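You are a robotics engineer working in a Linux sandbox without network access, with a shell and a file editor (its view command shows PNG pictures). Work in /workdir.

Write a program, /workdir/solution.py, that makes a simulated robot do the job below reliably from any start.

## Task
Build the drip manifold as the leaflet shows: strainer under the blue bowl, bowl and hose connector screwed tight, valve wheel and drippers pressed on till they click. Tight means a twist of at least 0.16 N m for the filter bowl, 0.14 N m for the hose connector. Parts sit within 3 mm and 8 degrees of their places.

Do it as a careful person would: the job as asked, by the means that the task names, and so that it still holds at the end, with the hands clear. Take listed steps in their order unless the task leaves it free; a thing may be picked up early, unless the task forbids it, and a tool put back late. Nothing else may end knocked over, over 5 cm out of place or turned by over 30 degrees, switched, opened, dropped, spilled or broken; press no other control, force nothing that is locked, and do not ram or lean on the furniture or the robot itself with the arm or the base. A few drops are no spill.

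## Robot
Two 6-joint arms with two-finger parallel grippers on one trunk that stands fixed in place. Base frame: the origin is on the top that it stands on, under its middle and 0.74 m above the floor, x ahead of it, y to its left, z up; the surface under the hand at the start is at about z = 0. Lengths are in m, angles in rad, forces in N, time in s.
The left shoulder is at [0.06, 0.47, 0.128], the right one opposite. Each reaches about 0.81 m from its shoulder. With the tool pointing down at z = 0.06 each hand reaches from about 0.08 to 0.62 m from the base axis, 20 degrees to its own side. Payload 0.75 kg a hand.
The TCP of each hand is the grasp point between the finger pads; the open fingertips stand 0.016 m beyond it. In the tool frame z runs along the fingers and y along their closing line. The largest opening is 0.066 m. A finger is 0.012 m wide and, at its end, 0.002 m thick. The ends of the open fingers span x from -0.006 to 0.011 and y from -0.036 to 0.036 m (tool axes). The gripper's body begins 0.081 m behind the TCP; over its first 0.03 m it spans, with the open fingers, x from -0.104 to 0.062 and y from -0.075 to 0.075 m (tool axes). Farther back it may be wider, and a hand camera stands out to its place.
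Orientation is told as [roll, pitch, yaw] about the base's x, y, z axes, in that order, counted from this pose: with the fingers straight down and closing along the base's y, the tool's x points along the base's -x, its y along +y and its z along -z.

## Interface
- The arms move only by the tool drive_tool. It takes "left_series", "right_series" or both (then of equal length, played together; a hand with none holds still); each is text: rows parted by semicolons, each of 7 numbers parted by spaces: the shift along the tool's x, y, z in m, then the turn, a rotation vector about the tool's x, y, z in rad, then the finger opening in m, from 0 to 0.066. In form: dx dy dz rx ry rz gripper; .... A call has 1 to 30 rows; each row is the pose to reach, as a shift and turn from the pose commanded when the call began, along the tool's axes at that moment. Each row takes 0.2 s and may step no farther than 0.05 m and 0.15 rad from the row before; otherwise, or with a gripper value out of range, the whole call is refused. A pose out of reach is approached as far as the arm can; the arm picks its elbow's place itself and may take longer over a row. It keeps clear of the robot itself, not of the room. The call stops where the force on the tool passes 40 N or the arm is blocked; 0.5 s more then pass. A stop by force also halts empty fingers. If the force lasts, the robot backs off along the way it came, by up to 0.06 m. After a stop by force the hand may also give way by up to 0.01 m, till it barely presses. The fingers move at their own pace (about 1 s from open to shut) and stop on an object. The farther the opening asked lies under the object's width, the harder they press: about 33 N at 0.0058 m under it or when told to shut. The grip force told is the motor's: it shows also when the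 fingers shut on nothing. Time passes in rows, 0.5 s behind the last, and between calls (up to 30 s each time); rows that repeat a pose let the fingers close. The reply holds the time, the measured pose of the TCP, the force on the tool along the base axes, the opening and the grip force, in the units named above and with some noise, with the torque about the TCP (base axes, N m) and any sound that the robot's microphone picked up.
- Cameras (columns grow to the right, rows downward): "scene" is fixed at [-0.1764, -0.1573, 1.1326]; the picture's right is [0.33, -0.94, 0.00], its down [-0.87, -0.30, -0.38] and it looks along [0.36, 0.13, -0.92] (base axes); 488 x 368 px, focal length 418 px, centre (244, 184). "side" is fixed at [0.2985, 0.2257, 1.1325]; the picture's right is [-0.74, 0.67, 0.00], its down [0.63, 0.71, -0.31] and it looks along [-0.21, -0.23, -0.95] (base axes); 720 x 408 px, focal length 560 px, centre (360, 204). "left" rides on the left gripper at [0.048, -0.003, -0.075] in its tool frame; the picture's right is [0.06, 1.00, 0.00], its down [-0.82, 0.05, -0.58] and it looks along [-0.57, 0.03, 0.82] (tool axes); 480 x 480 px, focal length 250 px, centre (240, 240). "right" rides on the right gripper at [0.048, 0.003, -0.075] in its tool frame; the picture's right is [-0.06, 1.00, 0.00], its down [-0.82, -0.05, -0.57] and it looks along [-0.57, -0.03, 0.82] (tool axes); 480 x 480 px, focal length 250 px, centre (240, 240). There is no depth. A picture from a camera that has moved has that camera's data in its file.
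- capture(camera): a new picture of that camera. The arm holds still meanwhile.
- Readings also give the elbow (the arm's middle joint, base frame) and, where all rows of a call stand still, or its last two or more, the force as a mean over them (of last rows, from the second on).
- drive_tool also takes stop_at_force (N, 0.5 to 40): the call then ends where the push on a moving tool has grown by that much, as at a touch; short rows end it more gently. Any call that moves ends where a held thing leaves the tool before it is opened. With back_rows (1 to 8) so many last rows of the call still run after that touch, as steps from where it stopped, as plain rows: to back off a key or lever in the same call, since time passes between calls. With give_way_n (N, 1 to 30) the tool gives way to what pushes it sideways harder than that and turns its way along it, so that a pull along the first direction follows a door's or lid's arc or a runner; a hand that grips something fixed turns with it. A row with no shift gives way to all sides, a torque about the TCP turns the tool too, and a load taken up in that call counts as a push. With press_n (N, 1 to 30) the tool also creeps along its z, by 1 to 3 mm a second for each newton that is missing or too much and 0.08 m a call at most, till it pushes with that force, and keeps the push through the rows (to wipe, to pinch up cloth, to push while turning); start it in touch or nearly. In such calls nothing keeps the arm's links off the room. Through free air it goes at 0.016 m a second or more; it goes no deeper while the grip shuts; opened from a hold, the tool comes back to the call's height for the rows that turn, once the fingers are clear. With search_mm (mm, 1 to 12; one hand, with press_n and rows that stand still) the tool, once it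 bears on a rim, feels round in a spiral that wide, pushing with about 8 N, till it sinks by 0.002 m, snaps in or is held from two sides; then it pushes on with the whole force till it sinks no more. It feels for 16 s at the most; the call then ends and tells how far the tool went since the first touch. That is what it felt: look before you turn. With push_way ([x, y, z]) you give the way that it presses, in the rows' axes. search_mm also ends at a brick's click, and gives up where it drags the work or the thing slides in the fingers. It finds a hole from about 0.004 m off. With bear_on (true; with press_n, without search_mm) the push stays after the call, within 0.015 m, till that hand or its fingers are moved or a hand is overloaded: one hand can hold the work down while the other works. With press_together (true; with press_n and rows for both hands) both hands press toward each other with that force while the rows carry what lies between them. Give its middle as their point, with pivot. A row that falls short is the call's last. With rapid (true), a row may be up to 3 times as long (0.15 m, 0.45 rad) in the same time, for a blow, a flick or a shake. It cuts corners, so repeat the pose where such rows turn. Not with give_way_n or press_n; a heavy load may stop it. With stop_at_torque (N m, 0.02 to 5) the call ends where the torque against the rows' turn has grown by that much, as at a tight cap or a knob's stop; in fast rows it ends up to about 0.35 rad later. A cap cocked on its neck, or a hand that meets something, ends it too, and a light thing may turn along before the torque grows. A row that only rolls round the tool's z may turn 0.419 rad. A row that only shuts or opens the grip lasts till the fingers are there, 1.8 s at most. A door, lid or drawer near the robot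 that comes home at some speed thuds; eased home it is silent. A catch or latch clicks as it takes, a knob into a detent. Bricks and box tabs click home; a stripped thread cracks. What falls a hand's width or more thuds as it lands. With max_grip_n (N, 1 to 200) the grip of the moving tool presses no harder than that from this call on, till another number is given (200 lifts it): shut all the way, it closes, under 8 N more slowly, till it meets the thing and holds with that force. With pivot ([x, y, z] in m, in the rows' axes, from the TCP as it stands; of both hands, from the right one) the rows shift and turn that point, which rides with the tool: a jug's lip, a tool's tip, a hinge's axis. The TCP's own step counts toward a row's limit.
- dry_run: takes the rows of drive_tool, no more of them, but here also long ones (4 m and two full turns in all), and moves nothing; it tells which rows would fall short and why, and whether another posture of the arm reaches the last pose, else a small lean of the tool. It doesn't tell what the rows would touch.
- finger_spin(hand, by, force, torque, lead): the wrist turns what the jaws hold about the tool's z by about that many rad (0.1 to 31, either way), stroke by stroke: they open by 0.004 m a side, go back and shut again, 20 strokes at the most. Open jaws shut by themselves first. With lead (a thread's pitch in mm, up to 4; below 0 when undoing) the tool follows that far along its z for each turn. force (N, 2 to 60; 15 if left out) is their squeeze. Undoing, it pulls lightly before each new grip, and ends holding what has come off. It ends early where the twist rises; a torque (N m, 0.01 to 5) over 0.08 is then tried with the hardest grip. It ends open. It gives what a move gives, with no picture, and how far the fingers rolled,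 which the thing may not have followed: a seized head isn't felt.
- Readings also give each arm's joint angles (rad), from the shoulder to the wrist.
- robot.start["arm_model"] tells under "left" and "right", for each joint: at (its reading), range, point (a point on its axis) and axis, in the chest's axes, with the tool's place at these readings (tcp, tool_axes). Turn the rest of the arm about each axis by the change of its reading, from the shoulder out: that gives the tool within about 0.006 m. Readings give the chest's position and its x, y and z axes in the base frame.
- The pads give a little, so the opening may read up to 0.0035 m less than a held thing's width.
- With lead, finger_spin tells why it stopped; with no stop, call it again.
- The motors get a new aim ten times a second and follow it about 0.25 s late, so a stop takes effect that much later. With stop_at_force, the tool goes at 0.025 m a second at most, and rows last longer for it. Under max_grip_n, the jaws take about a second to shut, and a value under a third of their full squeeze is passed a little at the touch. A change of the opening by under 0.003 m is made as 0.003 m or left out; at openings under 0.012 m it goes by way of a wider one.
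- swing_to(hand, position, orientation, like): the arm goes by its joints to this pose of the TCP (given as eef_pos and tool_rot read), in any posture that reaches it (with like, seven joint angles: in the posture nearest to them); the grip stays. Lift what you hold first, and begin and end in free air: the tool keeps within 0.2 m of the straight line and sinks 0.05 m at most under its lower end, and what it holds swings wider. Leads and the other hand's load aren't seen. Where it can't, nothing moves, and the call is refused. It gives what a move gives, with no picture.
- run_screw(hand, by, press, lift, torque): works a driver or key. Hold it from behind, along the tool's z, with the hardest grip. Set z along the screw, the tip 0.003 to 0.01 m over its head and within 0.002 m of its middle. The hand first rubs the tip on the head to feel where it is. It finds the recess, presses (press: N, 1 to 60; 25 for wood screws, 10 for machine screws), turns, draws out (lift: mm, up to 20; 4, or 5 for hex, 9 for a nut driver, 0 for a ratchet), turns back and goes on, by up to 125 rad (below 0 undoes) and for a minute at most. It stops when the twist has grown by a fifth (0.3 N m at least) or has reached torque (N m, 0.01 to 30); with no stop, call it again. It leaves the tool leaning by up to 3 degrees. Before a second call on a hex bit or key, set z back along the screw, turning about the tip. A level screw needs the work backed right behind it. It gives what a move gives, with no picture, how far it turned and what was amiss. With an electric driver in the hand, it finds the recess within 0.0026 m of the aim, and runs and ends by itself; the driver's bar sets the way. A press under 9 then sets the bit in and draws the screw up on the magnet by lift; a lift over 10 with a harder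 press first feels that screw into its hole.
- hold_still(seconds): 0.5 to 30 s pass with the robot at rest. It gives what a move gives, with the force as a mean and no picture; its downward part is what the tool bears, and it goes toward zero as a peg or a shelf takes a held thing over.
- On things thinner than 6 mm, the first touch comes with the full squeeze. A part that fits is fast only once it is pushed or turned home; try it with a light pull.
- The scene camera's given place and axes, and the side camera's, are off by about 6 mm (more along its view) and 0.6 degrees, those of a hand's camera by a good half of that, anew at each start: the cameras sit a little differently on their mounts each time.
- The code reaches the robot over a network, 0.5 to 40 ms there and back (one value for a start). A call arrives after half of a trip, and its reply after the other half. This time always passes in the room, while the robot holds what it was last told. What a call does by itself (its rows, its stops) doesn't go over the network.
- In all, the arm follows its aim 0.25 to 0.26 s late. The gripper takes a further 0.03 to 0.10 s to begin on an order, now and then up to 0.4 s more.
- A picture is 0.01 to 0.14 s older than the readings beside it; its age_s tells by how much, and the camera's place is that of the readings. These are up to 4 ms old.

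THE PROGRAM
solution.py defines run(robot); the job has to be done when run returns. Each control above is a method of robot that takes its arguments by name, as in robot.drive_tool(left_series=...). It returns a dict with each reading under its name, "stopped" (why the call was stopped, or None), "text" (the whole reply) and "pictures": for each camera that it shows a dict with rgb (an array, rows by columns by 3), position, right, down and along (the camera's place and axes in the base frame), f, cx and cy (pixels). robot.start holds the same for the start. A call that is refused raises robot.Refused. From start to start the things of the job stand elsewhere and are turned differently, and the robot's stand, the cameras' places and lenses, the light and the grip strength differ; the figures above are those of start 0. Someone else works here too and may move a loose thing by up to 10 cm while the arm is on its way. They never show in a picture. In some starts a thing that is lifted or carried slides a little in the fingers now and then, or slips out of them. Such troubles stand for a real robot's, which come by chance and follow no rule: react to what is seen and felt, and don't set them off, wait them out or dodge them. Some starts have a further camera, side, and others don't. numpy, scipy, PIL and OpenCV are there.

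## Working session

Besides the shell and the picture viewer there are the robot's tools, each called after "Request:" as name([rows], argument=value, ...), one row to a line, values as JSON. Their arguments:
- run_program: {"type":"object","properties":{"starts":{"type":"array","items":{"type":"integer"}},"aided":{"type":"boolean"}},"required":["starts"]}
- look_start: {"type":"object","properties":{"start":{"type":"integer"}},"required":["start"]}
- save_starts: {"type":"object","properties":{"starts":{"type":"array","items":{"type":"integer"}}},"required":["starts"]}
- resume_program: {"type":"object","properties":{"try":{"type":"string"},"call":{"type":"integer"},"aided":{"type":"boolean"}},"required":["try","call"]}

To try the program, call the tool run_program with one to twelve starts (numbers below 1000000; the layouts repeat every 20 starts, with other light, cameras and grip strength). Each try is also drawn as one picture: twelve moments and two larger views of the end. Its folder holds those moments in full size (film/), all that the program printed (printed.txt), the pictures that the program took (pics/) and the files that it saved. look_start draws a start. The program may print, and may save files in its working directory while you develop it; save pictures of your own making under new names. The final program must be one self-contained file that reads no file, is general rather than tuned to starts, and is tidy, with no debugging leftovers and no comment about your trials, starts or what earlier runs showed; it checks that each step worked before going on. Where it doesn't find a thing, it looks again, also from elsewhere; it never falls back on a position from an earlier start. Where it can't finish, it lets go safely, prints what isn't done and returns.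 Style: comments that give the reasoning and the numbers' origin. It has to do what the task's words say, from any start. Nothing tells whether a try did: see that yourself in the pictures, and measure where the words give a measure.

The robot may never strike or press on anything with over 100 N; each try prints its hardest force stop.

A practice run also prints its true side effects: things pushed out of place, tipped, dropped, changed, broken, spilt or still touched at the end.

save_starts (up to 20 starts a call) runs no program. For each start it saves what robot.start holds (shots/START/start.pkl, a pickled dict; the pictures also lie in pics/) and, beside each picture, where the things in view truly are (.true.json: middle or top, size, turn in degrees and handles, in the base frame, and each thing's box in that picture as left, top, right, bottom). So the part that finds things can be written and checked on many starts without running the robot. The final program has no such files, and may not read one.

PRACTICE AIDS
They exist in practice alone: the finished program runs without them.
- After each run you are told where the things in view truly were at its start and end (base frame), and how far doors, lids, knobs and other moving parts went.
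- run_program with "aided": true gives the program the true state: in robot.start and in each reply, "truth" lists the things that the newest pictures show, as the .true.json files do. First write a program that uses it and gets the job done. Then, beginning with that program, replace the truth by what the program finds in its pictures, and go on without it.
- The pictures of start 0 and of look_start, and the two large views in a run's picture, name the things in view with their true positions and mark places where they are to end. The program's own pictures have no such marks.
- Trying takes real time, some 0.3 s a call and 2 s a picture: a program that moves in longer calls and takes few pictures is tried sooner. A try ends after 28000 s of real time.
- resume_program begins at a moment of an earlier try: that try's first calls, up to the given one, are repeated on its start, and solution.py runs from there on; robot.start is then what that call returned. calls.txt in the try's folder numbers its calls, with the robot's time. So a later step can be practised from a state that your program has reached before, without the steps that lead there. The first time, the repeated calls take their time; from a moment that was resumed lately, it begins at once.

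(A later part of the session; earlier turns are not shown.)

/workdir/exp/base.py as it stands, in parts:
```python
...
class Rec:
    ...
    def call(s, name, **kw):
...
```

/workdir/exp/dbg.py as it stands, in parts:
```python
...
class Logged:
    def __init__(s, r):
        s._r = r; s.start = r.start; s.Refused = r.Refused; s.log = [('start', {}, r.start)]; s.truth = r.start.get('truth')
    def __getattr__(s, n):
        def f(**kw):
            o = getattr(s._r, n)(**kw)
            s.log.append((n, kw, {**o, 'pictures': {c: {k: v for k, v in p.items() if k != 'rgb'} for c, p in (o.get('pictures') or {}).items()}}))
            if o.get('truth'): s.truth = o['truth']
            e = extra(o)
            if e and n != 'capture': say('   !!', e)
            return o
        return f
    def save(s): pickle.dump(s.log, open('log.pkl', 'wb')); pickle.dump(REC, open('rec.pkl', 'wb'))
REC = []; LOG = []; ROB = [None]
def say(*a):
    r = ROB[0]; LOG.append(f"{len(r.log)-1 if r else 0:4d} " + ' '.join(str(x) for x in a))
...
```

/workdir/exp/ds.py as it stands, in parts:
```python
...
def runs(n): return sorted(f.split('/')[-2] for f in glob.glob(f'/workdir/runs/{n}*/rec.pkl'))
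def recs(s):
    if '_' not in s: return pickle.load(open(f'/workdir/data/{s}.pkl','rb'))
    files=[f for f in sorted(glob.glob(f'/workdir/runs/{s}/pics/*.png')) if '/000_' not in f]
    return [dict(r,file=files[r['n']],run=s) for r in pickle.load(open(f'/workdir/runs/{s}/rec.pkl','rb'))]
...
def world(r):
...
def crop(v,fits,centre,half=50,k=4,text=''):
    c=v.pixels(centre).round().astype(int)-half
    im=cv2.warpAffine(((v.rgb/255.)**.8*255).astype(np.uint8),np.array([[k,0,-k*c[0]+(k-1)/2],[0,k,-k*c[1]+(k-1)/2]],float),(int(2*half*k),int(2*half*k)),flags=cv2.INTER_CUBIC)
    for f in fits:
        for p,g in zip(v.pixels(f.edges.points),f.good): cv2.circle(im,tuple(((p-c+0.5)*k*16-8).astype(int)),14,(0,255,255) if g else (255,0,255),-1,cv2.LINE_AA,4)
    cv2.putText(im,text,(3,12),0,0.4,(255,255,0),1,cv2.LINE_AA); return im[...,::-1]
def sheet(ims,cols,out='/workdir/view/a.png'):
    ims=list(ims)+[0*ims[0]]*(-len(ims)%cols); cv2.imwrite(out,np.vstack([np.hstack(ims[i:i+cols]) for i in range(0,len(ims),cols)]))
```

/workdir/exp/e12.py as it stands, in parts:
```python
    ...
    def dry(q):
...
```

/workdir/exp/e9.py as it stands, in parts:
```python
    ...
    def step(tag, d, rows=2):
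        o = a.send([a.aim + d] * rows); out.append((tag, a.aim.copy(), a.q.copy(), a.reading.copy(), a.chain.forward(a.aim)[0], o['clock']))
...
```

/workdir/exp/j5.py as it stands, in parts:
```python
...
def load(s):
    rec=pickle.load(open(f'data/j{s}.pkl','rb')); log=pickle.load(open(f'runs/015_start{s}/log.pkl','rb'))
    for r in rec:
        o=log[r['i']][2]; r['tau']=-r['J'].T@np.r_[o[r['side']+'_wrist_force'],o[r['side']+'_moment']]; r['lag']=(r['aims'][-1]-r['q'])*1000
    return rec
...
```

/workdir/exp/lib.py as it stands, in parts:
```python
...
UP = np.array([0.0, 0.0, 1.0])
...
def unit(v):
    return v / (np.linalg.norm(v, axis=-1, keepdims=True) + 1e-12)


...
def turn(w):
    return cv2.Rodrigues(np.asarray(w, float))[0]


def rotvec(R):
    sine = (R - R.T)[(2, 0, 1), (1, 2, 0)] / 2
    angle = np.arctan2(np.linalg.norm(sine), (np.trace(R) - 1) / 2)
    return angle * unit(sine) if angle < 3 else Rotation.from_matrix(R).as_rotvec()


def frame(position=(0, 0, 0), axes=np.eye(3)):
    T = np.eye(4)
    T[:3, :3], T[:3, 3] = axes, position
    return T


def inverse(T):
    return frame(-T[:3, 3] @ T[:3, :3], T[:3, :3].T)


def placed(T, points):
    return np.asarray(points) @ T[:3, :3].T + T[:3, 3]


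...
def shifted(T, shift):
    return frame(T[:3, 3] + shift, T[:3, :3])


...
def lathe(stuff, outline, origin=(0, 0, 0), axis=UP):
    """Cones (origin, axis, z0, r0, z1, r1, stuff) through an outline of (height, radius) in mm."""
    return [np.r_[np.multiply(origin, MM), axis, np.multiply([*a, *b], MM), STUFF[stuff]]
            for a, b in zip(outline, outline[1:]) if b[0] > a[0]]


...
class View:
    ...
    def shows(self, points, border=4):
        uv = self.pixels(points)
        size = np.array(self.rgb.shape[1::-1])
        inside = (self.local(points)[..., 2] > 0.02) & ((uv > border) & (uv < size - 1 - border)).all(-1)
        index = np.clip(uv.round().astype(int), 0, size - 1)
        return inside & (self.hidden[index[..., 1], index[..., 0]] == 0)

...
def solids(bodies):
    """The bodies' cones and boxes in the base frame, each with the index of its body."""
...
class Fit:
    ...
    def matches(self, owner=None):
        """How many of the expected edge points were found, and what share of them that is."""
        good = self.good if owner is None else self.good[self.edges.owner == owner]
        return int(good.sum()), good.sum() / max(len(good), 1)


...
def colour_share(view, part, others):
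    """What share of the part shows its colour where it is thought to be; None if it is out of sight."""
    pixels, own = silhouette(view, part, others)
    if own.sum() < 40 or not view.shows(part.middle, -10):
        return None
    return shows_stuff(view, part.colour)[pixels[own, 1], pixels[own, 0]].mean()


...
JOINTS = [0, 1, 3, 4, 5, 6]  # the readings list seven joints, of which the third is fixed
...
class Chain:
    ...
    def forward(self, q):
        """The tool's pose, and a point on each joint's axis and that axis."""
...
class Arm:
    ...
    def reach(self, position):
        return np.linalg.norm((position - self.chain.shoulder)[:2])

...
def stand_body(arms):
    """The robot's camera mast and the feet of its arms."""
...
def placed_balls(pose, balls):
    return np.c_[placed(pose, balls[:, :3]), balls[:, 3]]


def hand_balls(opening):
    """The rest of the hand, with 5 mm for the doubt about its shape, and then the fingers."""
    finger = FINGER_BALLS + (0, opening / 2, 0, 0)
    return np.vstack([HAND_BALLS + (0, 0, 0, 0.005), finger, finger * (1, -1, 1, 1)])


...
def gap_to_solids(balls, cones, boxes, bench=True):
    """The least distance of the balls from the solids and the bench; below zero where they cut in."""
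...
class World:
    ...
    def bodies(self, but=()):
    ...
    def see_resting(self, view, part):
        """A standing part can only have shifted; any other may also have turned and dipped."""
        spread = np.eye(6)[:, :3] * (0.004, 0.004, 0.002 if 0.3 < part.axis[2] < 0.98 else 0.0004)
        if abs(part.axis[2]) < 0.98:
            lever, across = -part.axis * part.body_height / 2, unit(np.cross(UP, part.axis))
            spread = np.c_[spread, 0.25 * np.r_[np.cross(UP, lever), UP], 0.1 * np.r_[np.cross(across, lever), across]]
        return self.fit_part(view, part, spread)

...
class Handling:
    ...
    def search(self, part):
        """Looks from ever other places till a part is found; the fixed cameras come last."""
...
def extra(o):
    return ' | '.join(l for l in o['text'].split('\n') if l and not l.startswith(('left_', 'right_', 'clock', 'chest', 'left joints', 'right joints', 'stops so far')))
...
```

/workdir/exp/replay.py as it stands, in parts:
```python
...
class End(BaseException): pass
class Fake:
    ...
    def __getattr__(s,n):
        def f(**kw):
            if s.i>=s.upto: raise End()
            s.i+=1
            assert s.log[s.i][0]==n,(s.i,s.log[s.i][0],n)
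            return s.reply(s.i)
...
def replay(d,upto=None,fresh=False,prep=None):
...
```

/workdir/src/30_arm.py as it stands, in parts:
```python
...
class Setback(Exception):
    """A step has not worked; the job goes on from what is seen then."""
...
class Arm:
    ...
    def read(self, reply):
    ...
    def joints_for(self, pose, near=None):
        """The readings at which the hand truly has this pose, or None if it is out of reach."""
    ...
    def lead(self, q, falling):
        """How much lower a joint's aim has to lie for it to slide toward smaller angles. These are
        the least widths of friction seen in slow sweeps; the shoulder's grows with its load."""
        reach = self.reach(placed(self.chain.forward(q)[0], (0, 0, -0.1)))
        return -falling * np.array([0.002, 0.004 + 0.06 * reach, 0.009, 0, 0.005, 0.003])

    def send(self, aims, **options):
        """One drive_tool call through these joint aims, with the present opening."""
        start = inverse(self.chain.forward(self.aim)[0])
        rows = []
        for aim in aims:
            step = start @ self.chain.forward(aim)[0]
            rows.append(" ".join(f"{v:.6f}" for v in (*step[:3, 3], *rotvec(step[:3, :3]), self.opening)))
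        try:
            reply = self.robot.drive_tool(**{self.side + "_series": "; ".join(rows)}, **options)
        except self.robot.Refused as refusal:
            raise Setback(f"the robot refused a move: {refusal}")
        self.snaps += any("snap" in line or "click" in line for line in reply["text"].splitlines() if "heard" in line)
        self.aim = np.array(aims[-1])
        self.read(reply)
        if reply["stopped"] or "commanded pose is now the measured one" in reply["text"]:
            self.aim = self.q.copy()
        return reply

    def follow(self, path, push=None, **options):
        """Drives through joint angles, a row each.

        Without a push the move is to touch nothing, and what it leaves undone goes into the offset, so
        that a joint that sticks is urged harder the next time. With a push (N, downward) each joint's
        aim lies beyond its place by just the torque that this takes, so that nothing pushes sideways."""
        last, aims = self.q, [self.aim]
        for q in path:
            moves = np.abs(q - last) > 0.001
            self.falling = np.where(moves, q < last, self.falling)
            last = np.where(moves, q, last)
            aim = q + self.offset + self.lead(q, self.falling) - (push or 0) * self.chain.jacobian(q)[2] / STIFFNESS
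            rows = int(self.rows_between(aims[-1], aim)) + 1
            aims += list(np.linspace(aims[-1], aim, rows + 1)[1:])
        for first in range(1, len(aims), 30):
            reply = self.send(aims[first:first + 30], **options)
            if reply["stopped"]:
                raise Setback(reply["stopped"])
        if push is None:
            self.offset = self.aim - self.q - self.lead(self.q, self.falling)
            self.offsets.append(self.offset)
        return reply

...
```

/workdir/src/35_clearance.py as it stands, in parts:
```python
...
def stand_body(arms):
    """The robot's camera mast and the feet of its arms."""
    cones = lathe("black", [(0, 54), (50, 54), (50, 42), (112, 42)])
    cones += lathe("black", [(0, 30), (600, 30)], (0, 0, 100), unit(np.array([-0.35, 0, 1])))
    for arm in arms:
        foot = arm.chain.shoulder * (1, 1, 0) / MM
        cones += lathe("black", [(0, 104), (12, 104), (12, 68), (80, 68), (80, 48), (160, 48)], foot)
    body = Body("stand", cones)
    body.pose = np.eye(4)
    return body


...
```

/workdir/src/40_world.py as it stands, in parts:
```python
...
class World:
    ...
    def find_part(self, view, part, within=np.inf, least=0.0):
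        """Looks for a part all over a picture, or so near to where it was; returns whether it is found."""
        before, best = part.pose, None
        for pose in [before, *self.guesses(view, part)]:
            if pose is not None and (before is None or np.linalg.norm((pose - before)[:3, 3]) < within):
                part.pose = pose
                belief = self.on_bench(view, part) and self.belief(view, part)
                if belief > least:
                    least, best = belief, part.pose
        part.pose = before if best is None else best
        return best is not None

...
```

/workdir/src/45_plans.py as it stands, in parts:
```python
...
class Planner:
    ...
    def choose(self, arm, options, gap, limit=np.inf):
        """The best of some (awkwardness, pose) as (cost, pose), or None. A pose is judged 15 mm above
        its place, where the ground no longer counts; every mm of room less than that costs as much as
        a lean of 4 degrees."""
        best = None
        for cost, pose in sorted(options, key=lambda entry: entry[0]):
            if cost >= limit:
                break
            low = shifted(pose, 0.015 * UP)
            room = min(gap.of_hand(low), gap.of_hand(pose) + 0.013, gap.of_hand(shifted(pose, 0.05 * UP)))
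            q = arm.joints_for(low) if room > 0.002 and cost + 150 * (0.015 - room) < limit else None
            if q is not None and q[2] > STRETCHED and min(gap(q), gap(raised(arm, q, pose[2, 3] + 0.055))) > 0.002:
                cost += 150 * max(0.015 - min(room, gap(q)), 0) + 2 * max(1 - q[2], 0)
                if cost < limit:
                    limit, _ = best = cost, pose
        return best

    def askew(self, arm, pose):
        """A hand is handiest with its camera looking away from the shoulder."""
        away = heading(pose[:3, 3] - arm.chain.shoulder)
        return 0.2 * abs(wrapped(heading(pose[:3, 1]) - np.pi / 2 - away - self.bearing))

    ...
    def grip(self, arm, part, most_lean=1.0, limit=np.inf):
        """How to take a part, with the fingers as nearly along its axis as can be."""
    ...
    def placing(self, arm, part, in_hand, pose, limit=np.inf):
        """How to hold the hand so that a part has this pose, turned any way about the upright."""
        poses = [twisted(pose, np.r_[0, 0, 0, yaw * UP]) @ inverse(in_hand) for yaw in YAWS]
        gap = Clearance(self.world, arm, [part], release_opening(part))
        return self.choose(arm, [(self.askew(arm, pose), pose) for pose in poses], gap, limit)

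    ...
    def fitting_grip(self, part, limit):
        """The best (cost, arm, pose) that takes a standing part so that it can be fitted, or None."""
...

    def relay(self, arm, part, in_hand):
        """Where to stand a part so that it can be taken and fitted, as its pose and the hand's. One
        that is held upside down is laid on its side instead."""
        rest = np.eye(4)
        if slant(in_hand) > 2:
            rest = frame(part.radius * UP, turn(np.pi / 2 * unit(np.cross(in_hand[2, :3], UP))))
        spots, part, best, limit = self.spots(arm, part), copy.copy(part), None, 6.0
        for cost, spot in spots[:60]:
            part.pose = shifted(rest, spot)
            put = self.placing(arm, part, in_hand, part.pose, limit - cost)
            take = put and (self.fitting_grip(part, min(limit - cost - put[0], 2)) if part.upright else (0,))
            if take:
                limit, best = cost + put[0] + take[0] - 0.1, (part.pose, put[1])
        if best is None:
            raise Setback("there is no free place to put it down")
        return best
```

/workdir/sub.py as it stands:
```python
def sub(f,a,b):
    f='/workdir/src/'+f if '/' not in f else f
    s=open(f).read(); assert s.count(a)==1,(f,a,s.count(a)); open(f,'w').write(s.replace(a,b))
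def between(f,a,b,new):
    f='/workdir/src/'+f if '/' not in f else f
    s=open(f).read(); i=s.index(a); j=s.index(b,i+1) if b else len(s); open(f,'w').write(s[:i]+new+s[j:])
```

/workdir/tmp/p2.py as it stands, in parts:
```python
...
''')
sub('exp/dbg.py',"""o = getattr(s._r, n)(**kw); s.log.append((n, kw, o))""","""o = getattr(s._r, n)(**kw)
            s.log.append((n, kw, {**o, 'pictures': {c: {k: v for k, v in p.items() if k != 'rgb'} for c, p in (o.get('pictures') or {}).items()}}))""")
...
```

```bash
cd /workdir/exp && export OMP_NUM_THREADS=1 OPENBLAS_NUM_THREADS=1 && cat > g5.py <<'E'
from ds import *
import re,collections
class R: pass
good=[];bad=[]
for s in runs('019'):
    log=pickle.load(open(f'/workdir/runs/{s}/log.pkl','rb')); r=R(); r.start=log[0][2]
    arms=[Arm(r,'left'),Arm(r,'right')]; st=solids([stand_body(arms)]); a=arms[1]
    for path,t in pickle.load(open(f'/workdir/runs/{s}/dry.pkl','rb')):
        if t.startswith('every'): good+=path[9:]; continue
        m=re.search(r'\(row (\d+): ([^;]*);',t); k=int(m.group(1))
        if k>=10 and 'body' in m.group(2): bad.append(path[k-1]); good.append(path[k-2])
bad.append(np.array([0.19,-0.08,2.57,0.62,1.26,-2.59]))
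def feats(q):
    T,P,A=a.chain.forward(q); f={}
    for z in (0,-0.04,-0.08,-0.12,-0.16,-0.2):
        p=placed(T,(0,0,z)); f[f'r{z}']=a.reach(p)
        for h in (0.05,0.09,0.128,0.2): f[f'd{z},{h}']=np.linalg.norm(p-a.chain.shoulder*(1,1,0)-h*UP)
    hand=placed_balls(T,hand_balls(0.05)); f['hand']=min(a.reach(b[:3])-b[3] for b in hand if b[2]<0.22 or 1)
    f['stand']=gap_to_solids(hand,*st,bench=False); f['q2']=-q[2]
    return f
G=[feats(q) for q in good]; B=[feats(q) for q in bad]; print(len(G),len(B))
res=[]
for k in G[0]:
    g=np.array([f[k] for f in G]); b=np.array([f[k] for f in B])
    e,t=min((3*(b>t).sum()+(g<=t).sum(),t) for t in b); res.append((e,k,round(t,3),(b>t).sum(),(g<=t).sum()))
for x in sorted(res)[:6]: print(*x)
for q,f in zip(bad,B): print(np.round(q,2).tolist(),' '.join(f'{f[k]*1000:.0f}' for k in ('r0','r-0.08','r-0.2','hand','stand')), f'z {a.chain.forward(q)[0][2,3]*1000:.0f}')
for s in runs('017')+runs('018')[2:3]+[f'015_start{n}' for n in (103,105,106,108,109,111,112)]:
    log=pickle.load(open(f'/workdir/runs/{s}/log.pkl','rb')); F=[]
    if s.startswith('017'): continue
    for m,k,o in log:
        if m=='drive_tool':
            a=arms['right_series' in k]; F.append(feats(np.array(o[a.side+'_joint angles'])[JOINTS]))
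    print(s,{k:round(min(f[k] for f in F)*1000) for k in [x[1] for x in sorted(res)[:3]]+['r0','stand']})
E
timeout 500 python3 g5.py | cut -c1-200 | head -70
```

```text
1902 58
62 d-0.04,0.05 0.175 13 23
76 d-0.04,0.09 0.166 16 28
80 d0,0.05 0.16 18 26
82 r-0.04 0.164 17 31
83 d-0.08,0.05 0.188 20 23
88 d-0.08,0.09 0.179 18 34
[1.85, -0.37, 2.59, -0.27, 1.13, -0.77] 157 167 186 96 40 z 59
[2.83, -0.38, 2.55, -0.19, 0.99, 1.75] 191 191 191 107 59 z 61
[0.46, 0.06, 2.42, 0.21, 1.34, 0.2] 145 190 262 116 20 z 35
[0.66, -0.33, 2.83, -1.98, 0.12, -1.02] 266 215 139 88 20 z 39
[2.32, -0.61, 2.78, 0.24, 0.56, -0.47] 210 175 125 80 46 z 61
[2.97, -0.15, 2.41, -0.29, 1.53, -0.34] 141 179 245 108 41 z 89
[1.65, -0.59, 2.71, -0.0, 1.02, -0.62] 138 138 138 76 28 z 54
[1.2, -0.27, 2.87, 1.51, 0.51, 0.92] 237 191 131 86 5 z 23
[0.55, -0.14, 2.42, 0.06, 1.46, 0.09] 132 177 244 112 44 z 73
[0.71, -0.57, 2.64, 0.15, 1.13, -2.01] 144 147 152 68 20 z 71
[0.31, -0.34, 2.71, 0.37, 0.9, 1.0] 157 158 166 77 21 z 24
[2.22, -0.23, 2.57, -0.23, 1.21, -0.38] 137 163 206 102 21 z 46
[1.66, -0.38, 2.59, -0.11, 1.22, 2.84] 131 152 185 51 17 z 59
[0.49, -0.41, 2.76, 0.91, 0.55, 1.58] 240 201 149 97 30 z 52
[2.2, -0.08, 2.34, -0.22, 1.65, 2.91] 137 187 267 111 45 z 101
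[0.96, -0.59, 2.78, 0.71, 1.05, -1.94] 171 145 126 66 18 z 71
[-0.32, -0.49, 2.78, 0.8, 1.1, 1.0] 179 151 138 70 22 z 71
[0.9, -0.35, 2.52, 0.2, 1.38, -2.77] 128 155 200 70 34 z 81
[2.04, -0.08, 2.56, -0.27, 1.23, 2.84] 130 163 221 87 4 z 31
[1.15, -0.52, 2.69, 0.17, 1.03, 1.13] 142 145 150 65 17 z 51
[2.25, -0.2, 2.52, -0.37, 1.34, -0.48] 147 171 219 104 40 z 67
[2.65, 0.11, 2.48, -0.45, 1.28, 2.82] 157 186 249 123 22 z 25
[0.63, -0.17, 2.7, 0.58, 1.05, 0.59] 152 154 180 76 15 z 23
[1.65, -0.31, 2.63, -0.59, 1.32, -0.68] 156 156 185 78 30 z 77
[0.62, -0.12, 2.76, 0.82, 1.09, -2.63] 169 153 168 70 7 z 31
[2.45, -0.32, 2.67, -0.12, 0.91, -0.6] 154 162 176 106 20 z 22
[1.4, -0.45, 2.79, 0.42, 0.75, -1.55] 167 154 139 79 27 z 25
[2.14, -0.31, 2.6, -0.55, 1.23, -0.76] 166 168 191 88 40 z 68
[1.92, 0.14, 2.18, -1.03, 0.8, 1.91] 392 359 320 277 6 z 63
[2.86, -0.44, 2.57, -0.41, 1.48, 2.51] 126 140 180 72 27 z 101
[1.44, 0.12, 2.13, 0.78, 0.48, 1.96] 432 389 328 272 -4 z 71
[0.54, -0.48, 2.78, 1.05, 0.54, 1.52] 247 200 137 91 25 z 68
[1.04, 0.01, 2.54, -0.51, 1.29, 2.75] 154 175 231 112 23 z 39
[0.76, -0.6, 2.75, 0.52, 1.07, 1.26] 155 140 132 58 10 z 65
[0.92, -0.52, 2.66, 0.0, 1.0, 1.94] 155 155 155 78 30 z 57
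[2.52, -0.1, 2.46, -0.37, 1.51, 2.78] 137 172 241 106 38 z 81
[1.83, -0.26, 2.62, -0.57, 1.3, -0.62] 155 158 192 82 34 z 69
[0.8, -0.08, 2.53, -0.4, 1.21, -0.46] 158 181 228 114 27 z 37
[0.93, -0.59, 2.86, 0.39, 0.77, 1.76] 148 132 112 65 9 z 26
[0.63, -0.65, 2.78, -0.15, 0.92, -2.16] 140 132 120 61 13 z 45
[2.79, 0.17, 2.27, -0.35, 1.45, 2.83] 190 232 304 160 62 z 46
[0.72, -0.31, 2.52, 0.21, 1.34, -2.75] 135 161 205 78 39 z 73
[0.93, -0.19, 2.55, -0.3, 1.16, 2.64] 154 175 212 105 27 z 41
[0.84, -0.45, 2.66, 0.3, 1.09, 0.95] 148 152 164 73 25 z 54
[1.67, -0.71, 2.79, -0.33, 0.95, 1.3] 147 131 111 64 16 z 56
[2.05, -0.16, 2.45, -0.25, 1.41, -0.34] 144 179 238 112 44 z 72
[2.76, -0.36, 2.52, -0.28, 1.15, 2.23] 179 186 201 110 62 z 73
[0.63, -0.48, 2.86, 0.48, 0.38, -0.82] 204 170 121 76 34 z 24
[2.71, -0.5, 2.58, -0.19, 1.31, 2.54] 131 145 171 75 33 z 84
[0.87, -0.22, 2.48, -0.02, 1.49, -0.03] 112 157 224 92 28 z 80
[0.99, -0.23, 2.6, -0.34, 1.13, 2.57] 150 166 199 101 21 z 38
[0.93, -0.55, 2.65, -0.18, 1.05, -1.52] 157 155 153 72 24 z 67
[1.8, -0.37, 2.47, 0.16, 1.47, 0.32] 128 158 206 96 33 z 98
[1.84, -0.37, 2.46, 0.14, 1.48, 0.28] 129 159 208 96 35 z 99
[0.95, -0.57, 2.63, 0.13, 1.19, 0.8] 134 141 152 75 27 z 74
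[2.59, -0.44, 2.52, -0.09, 1.19, -0.5] 164 173 189 111 63 z 80
[2.41, -0.23, 2.57, -0.4, 1.3, -0.51] 141 160 205 93 29 z 61
[0.19, -0.08, 2.57, 0.62, 1.26, -2.59] 172 179 217 103 44 z 51
018_start305 {'d-0.04,0.05': 192, 'd-0.04,0.09': 187, 'd0,0.05': 172, 'r0': 171, 'stand': 18}
015_start103 {'d-0.04,0.05': 173, 'd-0.04,0.09': 172, 'd0,0.05': 156, 'r0': 156, 'stand': 10}
015_start105 {'d-0.04,0.05': 184, 'd-0.04,0.09': 181, 'd0,0.05': 166, 'r0': 166, 'stand': 5}
015_start106 {'d-0.04,0.05': 177, 'd-0.04,0.09': 175, 'd0,0.05': 157, 'r0': 152, 'stand': 24}
015_start108 {'d-0.04,0.05': 189, 'd-0.04,0.09': 186, 'd0,0.05': 175, 'r0': 175, 'stand': 11}
```

```bash
cd /workdir/exp && python3 - <<'E'
import pickle,re
T=[t for s in (0,21) for p,t in pickle.load(open(f'/workdir/runs/019_start{s}/dry.pkl','rb')) if not t.startswith('every')]
for t in T[:5]+T[7:9]: print(t[:420]); print()
log=pickle.load(open('/workdir/runs/018_start310/log.pkl','rb'))
for i in (314,315,317,318,322): 
    m,k,o=log[i]; print(i,m,k.get('right_series','')[-75:],o['right_eef_pos'],o['right_joint angles'],o['stopped'])
print([k for k in log[315][2]])
E
```

```text
right hand would fall short: row 13, 14 (row 13: the arm would meet the robot's body; short by 0.008 m and 0.0 rad; no clear posture reaches the last pose from here)

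right hand would fall short: row 8, 9, 10, 11, 12, 13, 14 (row 8: the arm would meet the robot's body; short by 0.054 m and 0.087 rad; another posture of the arm reaches the last pose)

right hand would fall short: row 13, 14 (row 13: the arm would meet the robot's body; short by 0.037 m and 0.0 rad; no clear posture reaches the last pose from here)

right hand would fall short: row 9, 10, 11, 12, 13, 14 (row 9: joint 6 at its end (1 is at the shoulder); short by 0.01 m and 1.152 rad; another posture of the arm reaches the last pose)

right hand would fall short: row 8, 9, 10, 11, 12, 13, 14 (row 8: joint 6 at its end (1 is at the shoulder); short by 0.014 m and 1.414 rad; another posture of the arm reaches the last pose)

right hand would fall short: row 8, 9, 10, 11, 12, 13, 14 (row 8: the arm would meet the robot's body; short by 0.004 m and 0.0 rad; another posture of the arm reaches the last pose)

right hand would fall short: row 8, 9, 10, 11, 12, 13, 14 (row 8: joint 6 at its end (1 is at the shoulder); short by 0.007 m and 0.785 rad; another posture of the arm reaches the last pose)
Traceback (most recent call last):
  File "<stdin>", line 6, in <module>
KeyError: 'right_eef_pos'
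```

```bash
cd /workdir/exp && export OMP_NUM_THREADS=1 OPENBLAS_NUM_THREADS=1 && cat > g6.py <<'E'
from ds import *
import re,collections
class R: pass
C=collections.Counter()
for s in runs('019'):
    log=pickle.load(open(f'/workdir/runs/{s}/log.pkl','rb')); r=R(); r.start=log[0][2]
    arms=[Arm(r,'left'),Arm(r,'right')]; st=solids([stand_body(arms)]); a=arms[1]
    for path,t in pickle.load(open(f'/workdir/runs/{s}/dry.pkl','rb')):
        if t.startswith('every'): continue
        k=int(re.search(r'\(row (\d+)',t).group(1)); end=t.split('; ')[-1][:30]; C[k>=11,end]+=1
        T=a.chain.forward(path[-1])[0]
        if (k<11)==('no clear' in t): print(k,end,round(a.reach(T[:3,3]),3),round(gap_to_solids(placed_balls(T,hand_balls(0.05)),*st,bench=False),3),end=' | ')
print(C)
n=0
for f in glob.glob('/workdir/runs/01[578]*/log.pkl'):
    for m,k,o in pickle.load(open(f,'rb')):
        if m=='drive_tool':
            R_=np.array([x.split() for x in (k.get('left_series') or k.get('right_series')).split(';')],float)[:,3:6]
            if len(R_)>1 and np.linalg.norm(np.diff(R_,axis=0),axis=1).max()>1: n+=1; e=extra(o); e and print(e)
print('wraps',n)
log=pickle.load(open('/workdir/runs/018_start310/log.pkl','rb'))
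for i in (313,315,317,318,319,322): 
    m,k,o=log[i]; print(i,m,k.get('right_series','')[-70:],o['right_eef_pos'],o['right_joint angles'],o['stopped'])
E
timeout 500 python3 g6.py
```

```text
8 it does with the tool turned b 0.243 0.045 | 9 it does with the tool turned b 0.401 0.005 | 8 no clear posture reaches the l 0.138 0.013 | 9 no clear posture reaches the l 0.152 0.03 | 8 it does with the tool turned b 0.226 0.003 | 8 no clear posture reaches the l 0.139 0.008 | 9 it does with the tool turned b 0.162 0.017 | 8 it does with the tool turned b 0.157 0.026 | 7 no clear posture reaches the l 0.138 0.02 | 13 another posture of the arm rea 0.373 0.02 | 13 another posture of the arm rea 0.413 0.003 | 8 it does with the tool turned b 0.198 0.014 | 7 it does with the tool turned b 0.22 0.007 | 7 it does with the tool turned b 0.22 0.055 | Counter({(False, 'another posture of the arm rea'): 62, (True, 'it does with the tool turned b'): 29, (True, 'no clear posture reaches the l'): 26, (False, 'it does with the tool turned b'): 8, (False, 'no clear posture reaches the l'): 4, (True, 'another posture of the arm rea'): 2})
wraps 0
313 drive_tool 000; 0.003557 -0.000888 0.004253 -0.000527 -0.018008 0.012830 0.065000 [0.1714, -0.3353, 0.0896] [0.197, -0.215, 0.0, 2.513, 0.593, 1.396, -2.475] None
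315 drive_tool 000; 0.033759 0.002073 0.036739 -0.005607 -0.008192 -0.006128 0.065000 [0.1698, -0.3365, 0.0512] [0.192, -0.082, 0.0, 2.564, 0.616, 1.258, -2.59] None
317 drive_tool 5000; 0.009018 -0.001158 0.008599 0.011969 0.020086 -0.021158 0.065000 [0.1694, -0.3366, 0.0505] [0.192, -0.079, 0.0, 2.566, 0.616, 1.257, -2.592] None
318 drive_tool 5000; 0.008916 -0.000557 0.007683 0.012286 0.023908 -0.019566 0.065000 [0.1694, -0.3366, 0.0505] [0.192, -0.079, 0.0, 2.566, 0.616, 1.257, -2.592] None
319 drive_tool 65000; 0.008752 0.000514 0.007674 0.009182 0.025829 -0.018966 0.065000 [0.1694, -0.3366, 0.0505] [0.192, -0.079, 0.0, 2.566, 0.616, 1.257, -2.592] None
322 drive_tool 5000; 0.003243 -0.003378 -0.000055 0.016999 0.016158 0.010043 0.065000 [0.1726, -0.3358, 0.0484] [0.192, -0.079, 0.0, 2.567, 0.623, 1.236, -2.587] None
```

```bash
cd /workdir/exp && export OMP_NUM_THREADS=1 OPENBLAS_NUM_THREADS=1 && cat > g7.py <<'E'
from ds import *
ims=[];res=[]
shapes=[[(0,15.6),(15.2,15.7),(18,13.5)],[(0,14.5),(15,15.8),(18,13.5)],[(0,13.8),(15,15.8),(18,13.5)],[(0,13),(15,15.8),(18,13.5)],[(0,13),(3,14.5),(15,16),(18,13.5)]]
for s in runs('018')[1:]:
    for r in recs(s):
        st,pose,ih,g,held=r['parts'][3]
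        if pose is None or not r['located'] or held: continue
        d=pose[:3,3]-r['pose'][:3,3]
        if np.linalg.norm(d)>0.22 or abs(unit(d)@pose[:3,2])>0.75: continue
        w,a,v=world(r); P=w.parts[3]
        if not v.shows(P.middle,30) or (colour_share(v,P,w.bodies(but=[P])) or 0)<0.5: continue
        q=[]
        for k,sh in enumerate(shapes):
            P.cones=np.reshape(lathe('white',sh),(-1,11)); P.pose=pose; f=w.see_resting(v,P); q.append(f.matches()[1])
            if k==2 and len(ims)<12 and len(res)%2==0: ims.append(cv2.resize(crop(v,[],P.middle,40,2.5,f"{s[-3:]} {r['i']}"),(200,200)))
        res.append(q)
        size=[t['size'] for t in r['truth'] if t['name']=='valve wheel' and t['tilt']<3] or size
print(len(res),np.mean(res,0)*100,size); sheet(ims,6)
E
timeout 500 python3 g7.py
```

```text
Traceback (most recent call last):
  File "/workdir/exp/g7.py", line 17, in <module>
    size=[t['size'] for t in r['truth'] if t['name']=='valve wheel' and t['tilt']<3] or size
                                                                                        ^^^^
NameError: name 'size' is not defined. Did you mean: 'slice'?
```

View /workdir/view/a.png

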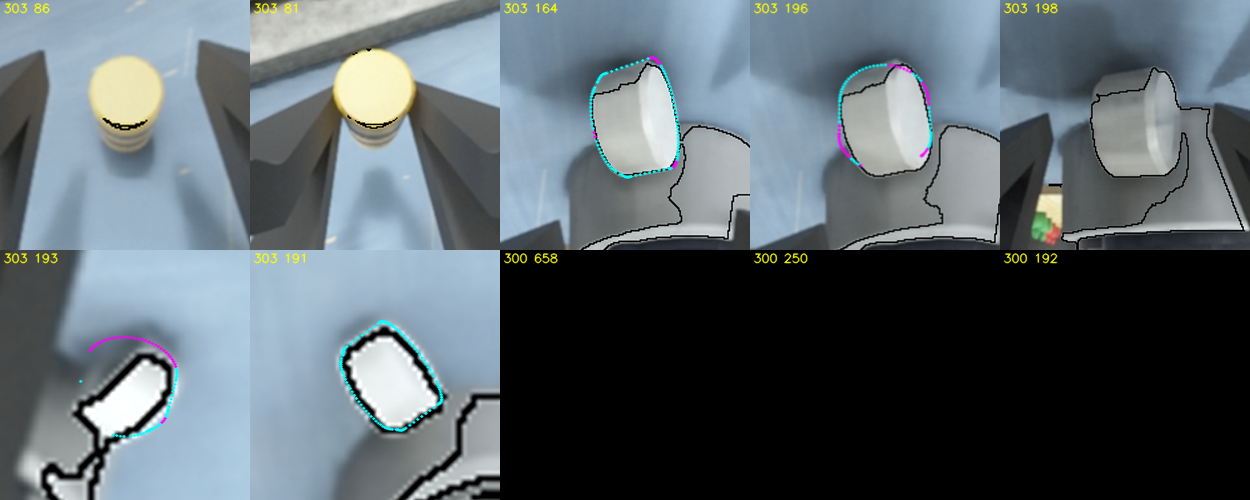

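```bash
cd /workdir/exp && export OMP_NUM_THREADS=1 OPENBLAS_NUM_THREADS=1 && sed -i 's/^ims=\[\];res=\[\]/ims=[];res=[];size=0/' g7.py && timeout 500 python3 g7.py
```

```text
20 [91.1 89.7 68.9 62.7 66. ] [[0.032, 0.032, 0.018]]
```

View /workdir/view/a.png

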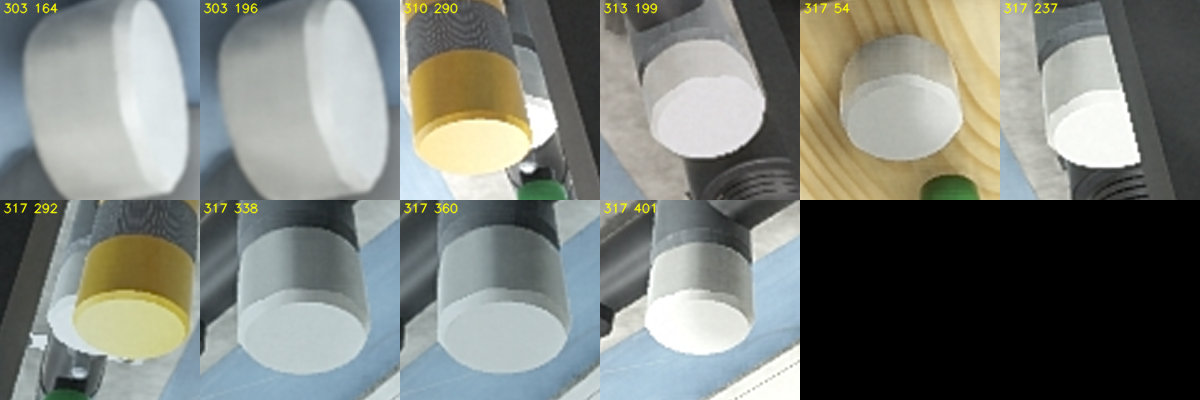

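```bash
cd /workdir && python3 - <<'E'
from sub import *
between('src/30_arm.py','    def send(self, aims','    def follow(self','''    def series(self, aims):
        """Joint aims as the robot's rows, with the present opening."""
        start = inverse(self.chain.forward(self.aim)[0])
        steps = [start @ self.chain.forward(aim)[0] for aim in aims]
        rows = [" ".join(f"{v:.6f}" for v in (*step[:3, 3], *rotvec(step[:3, :3]), self.opening)) for step in steps]
        return {self.side + "_series": "; ".join(rows)}

    def may_reach(self, q):
        """Whether the robot, which keeps clear of itself by its own measure, would go to these angles."""
        way = np.linspace(self.aim, q + self.offset + self.lead(q, 1), 5)[1:]
        try:
            text = self.robot.dry_run(**self.series(way))["text"]
        except self.robot.Refused:
            return True
        return "fall short" not in text or "another posture" in text

    def send(self, aims, **options):
        """One drive_tool call. After a stop or a shortfall, the command stays where the arm has got to."""
        try:
            reply = self.robot.drive_tool(**self.series(aims), **options)
        except self.robot.Refused as refusal:
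            raise Setback(f"the robot refused a move: {refusal}")
        self.snaps += any("snap" in line or "click" in line for line in reply["text"].splitlines() if "heard" in line)
        self.aim = np.array(aims[-1])
        self.read(reply)
        if reply["stopped"] or "commanded pose is now the measured one" in reply["text"]:
            self.aim = self.q.copy()
        elif "out of reach" in reply["text"]:
            self.aim = self.q + self.offset + self.lead(self.q, self.falling)
            raise Setback("the arm can't get there")
        return reply

''')
sub('src/30_arm.py','''        for first in range(1, len(aims), 30):
            reply = self.send(aims[first:first + 30], **options)''','''        for first in range(1, len(aims), 23):  # so many rows turn by less than half a turn
            reply = self.send(aims[first:first + 23], **options)''')
sub('src/45_plans.py','''                if cost < limit:
                    limit, _ = best = cost, pose
''','''                near_foot = arm.reach(pose[:3, 3]) < 0.28
                if cost < limit and (not near_foot or self.allowed(arm, pose, q)):
                    limit, _ = best = cost, pose
''')
sub('src/45_plans.py','''    def askew(self, arm, pose):''','''    def allowed(self, arm, pose, near):
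        """Whether the robot lets its hand come so close to its foot, with 2 mm to spare."""
        inward = unit((arm.chain.shoulder - pose[:3, 3]) * (1, 1, 0))
        q = arm.joints_for(shifted(pose, 0.002 * (inward - UP)), near)
        return q is not None and arm.may_reach(q)

    def askew(self, arm, pose):''')
s=open('src/45_plans.py').read()
i=s.index('    def relay(self')
s=s[:i]+'''    def relay(self, arm, part, in_hand):
        """Where to stand a part so that it can be taken and fitted, as its pose and the hand's. One that
        is held too far askew for that is laid where a leaning hand can take it from its top."""
        lying = frame(part.radius * UP, turn(np.pi / 2 * unit(np.cross(in_hand[2, :3] + 1e-9, UP))))
        spots, part, best, limit = self.spots(arm, part), copy.copy(part), None, 7.0
        for rest in (np.eye(4), lying):
            for cost, spot in spots[:60]:
                part.pose = shifted(rest, spot)
                put = self.placing(arm, part, in_hand, part.pose, limit - cost)
                left = put and min(limit - cost - put[0], 2 if part.upright else 2.3)
                take = put and (self.fitting_grip(part, left) if part.upright else self.grip(arm, part, limit=left))
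                if take:
                    limit, best = cost + put[0] + take[0] - 0.1, (part.pose, put[1])
            if best:
                return best
        raise Setback("there is no free place to put it down")
'''
open('src/45_plans.py','w').write(s)
sub('src/40_world.py','''                if belief > least:
                    least, best = belief, part.pose
''','''                if belief > least:  # where two poses look alike, the known one stays
                    least, best = belief + 0.04 * (pose is before), part.pose
''')
sub('src/35_clearance.py','[(0, 54), (50, 54), (50, 42), (112, 42)]','[(0, 58), (50, 58), (50, 44), (112, 44)]')
sub('exp/dbg.py',"            o = getattr(s._r, n)(**kw)\n","            o = getattr(s._r, n)(**kw)\n            if n == 'dry_run':\n                s.dry.append(o['text']); 'fall short' in o['text'] and say('   dry', o['text'].split('; ')[-1][:40]); return o\n")
sub('exp/dbg.py',"s._r = r; s.start","s._r = r; s.dry = []; s.start")
sub('exp/dbg.py',"    def save(s): ","    def save(s): pickle.dump(s.dry, open('dry.pkl', 'wb')); ")
sub('exp/replay.py',"            if s.i>=s.upto: raise End()","            if n=='dry_run': return dict(text=s.dry.pop(0) if s.dry else '')\n            if s.i>=s.upto: raise End()")
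sub('exp/replay.py',"; s.d=d\n","; s.d=d\n        s.dry=pickle.load(open(d+'/dry.pkl','rb')) if os.path.exists(d+'/dry.pkl') else []\n")
E
cat sub.py; grep -n "def follow" -B3 -A2 src/30_arm.py; ./build.sh exp/dbg.py exp/e8.py
```

```text
def sub(f,a,b):
    f='/workdir/src/'+f if '/' not in f else f
    s=open(f).read(); assert s.count(a)==1,(f,a,s.count(a)); open(f,'w').write(s.replace(a,b))
def between(f,a,b,new):
    f='/workdir/src/'+f if '/' not in f else f
    s=open(f).read(); i=s.index(a); j=s.index(b,i+1) if b else len(s); open(f,'w').write(s[:i]+new+s[j:])
160-            raise Setback("the arm can't get there")
161-        return reply
162-
163:    def follow(self, path, push=None, **options):
164-        """Drives through joint angles, a row each.
165-
2179 solution.py
```

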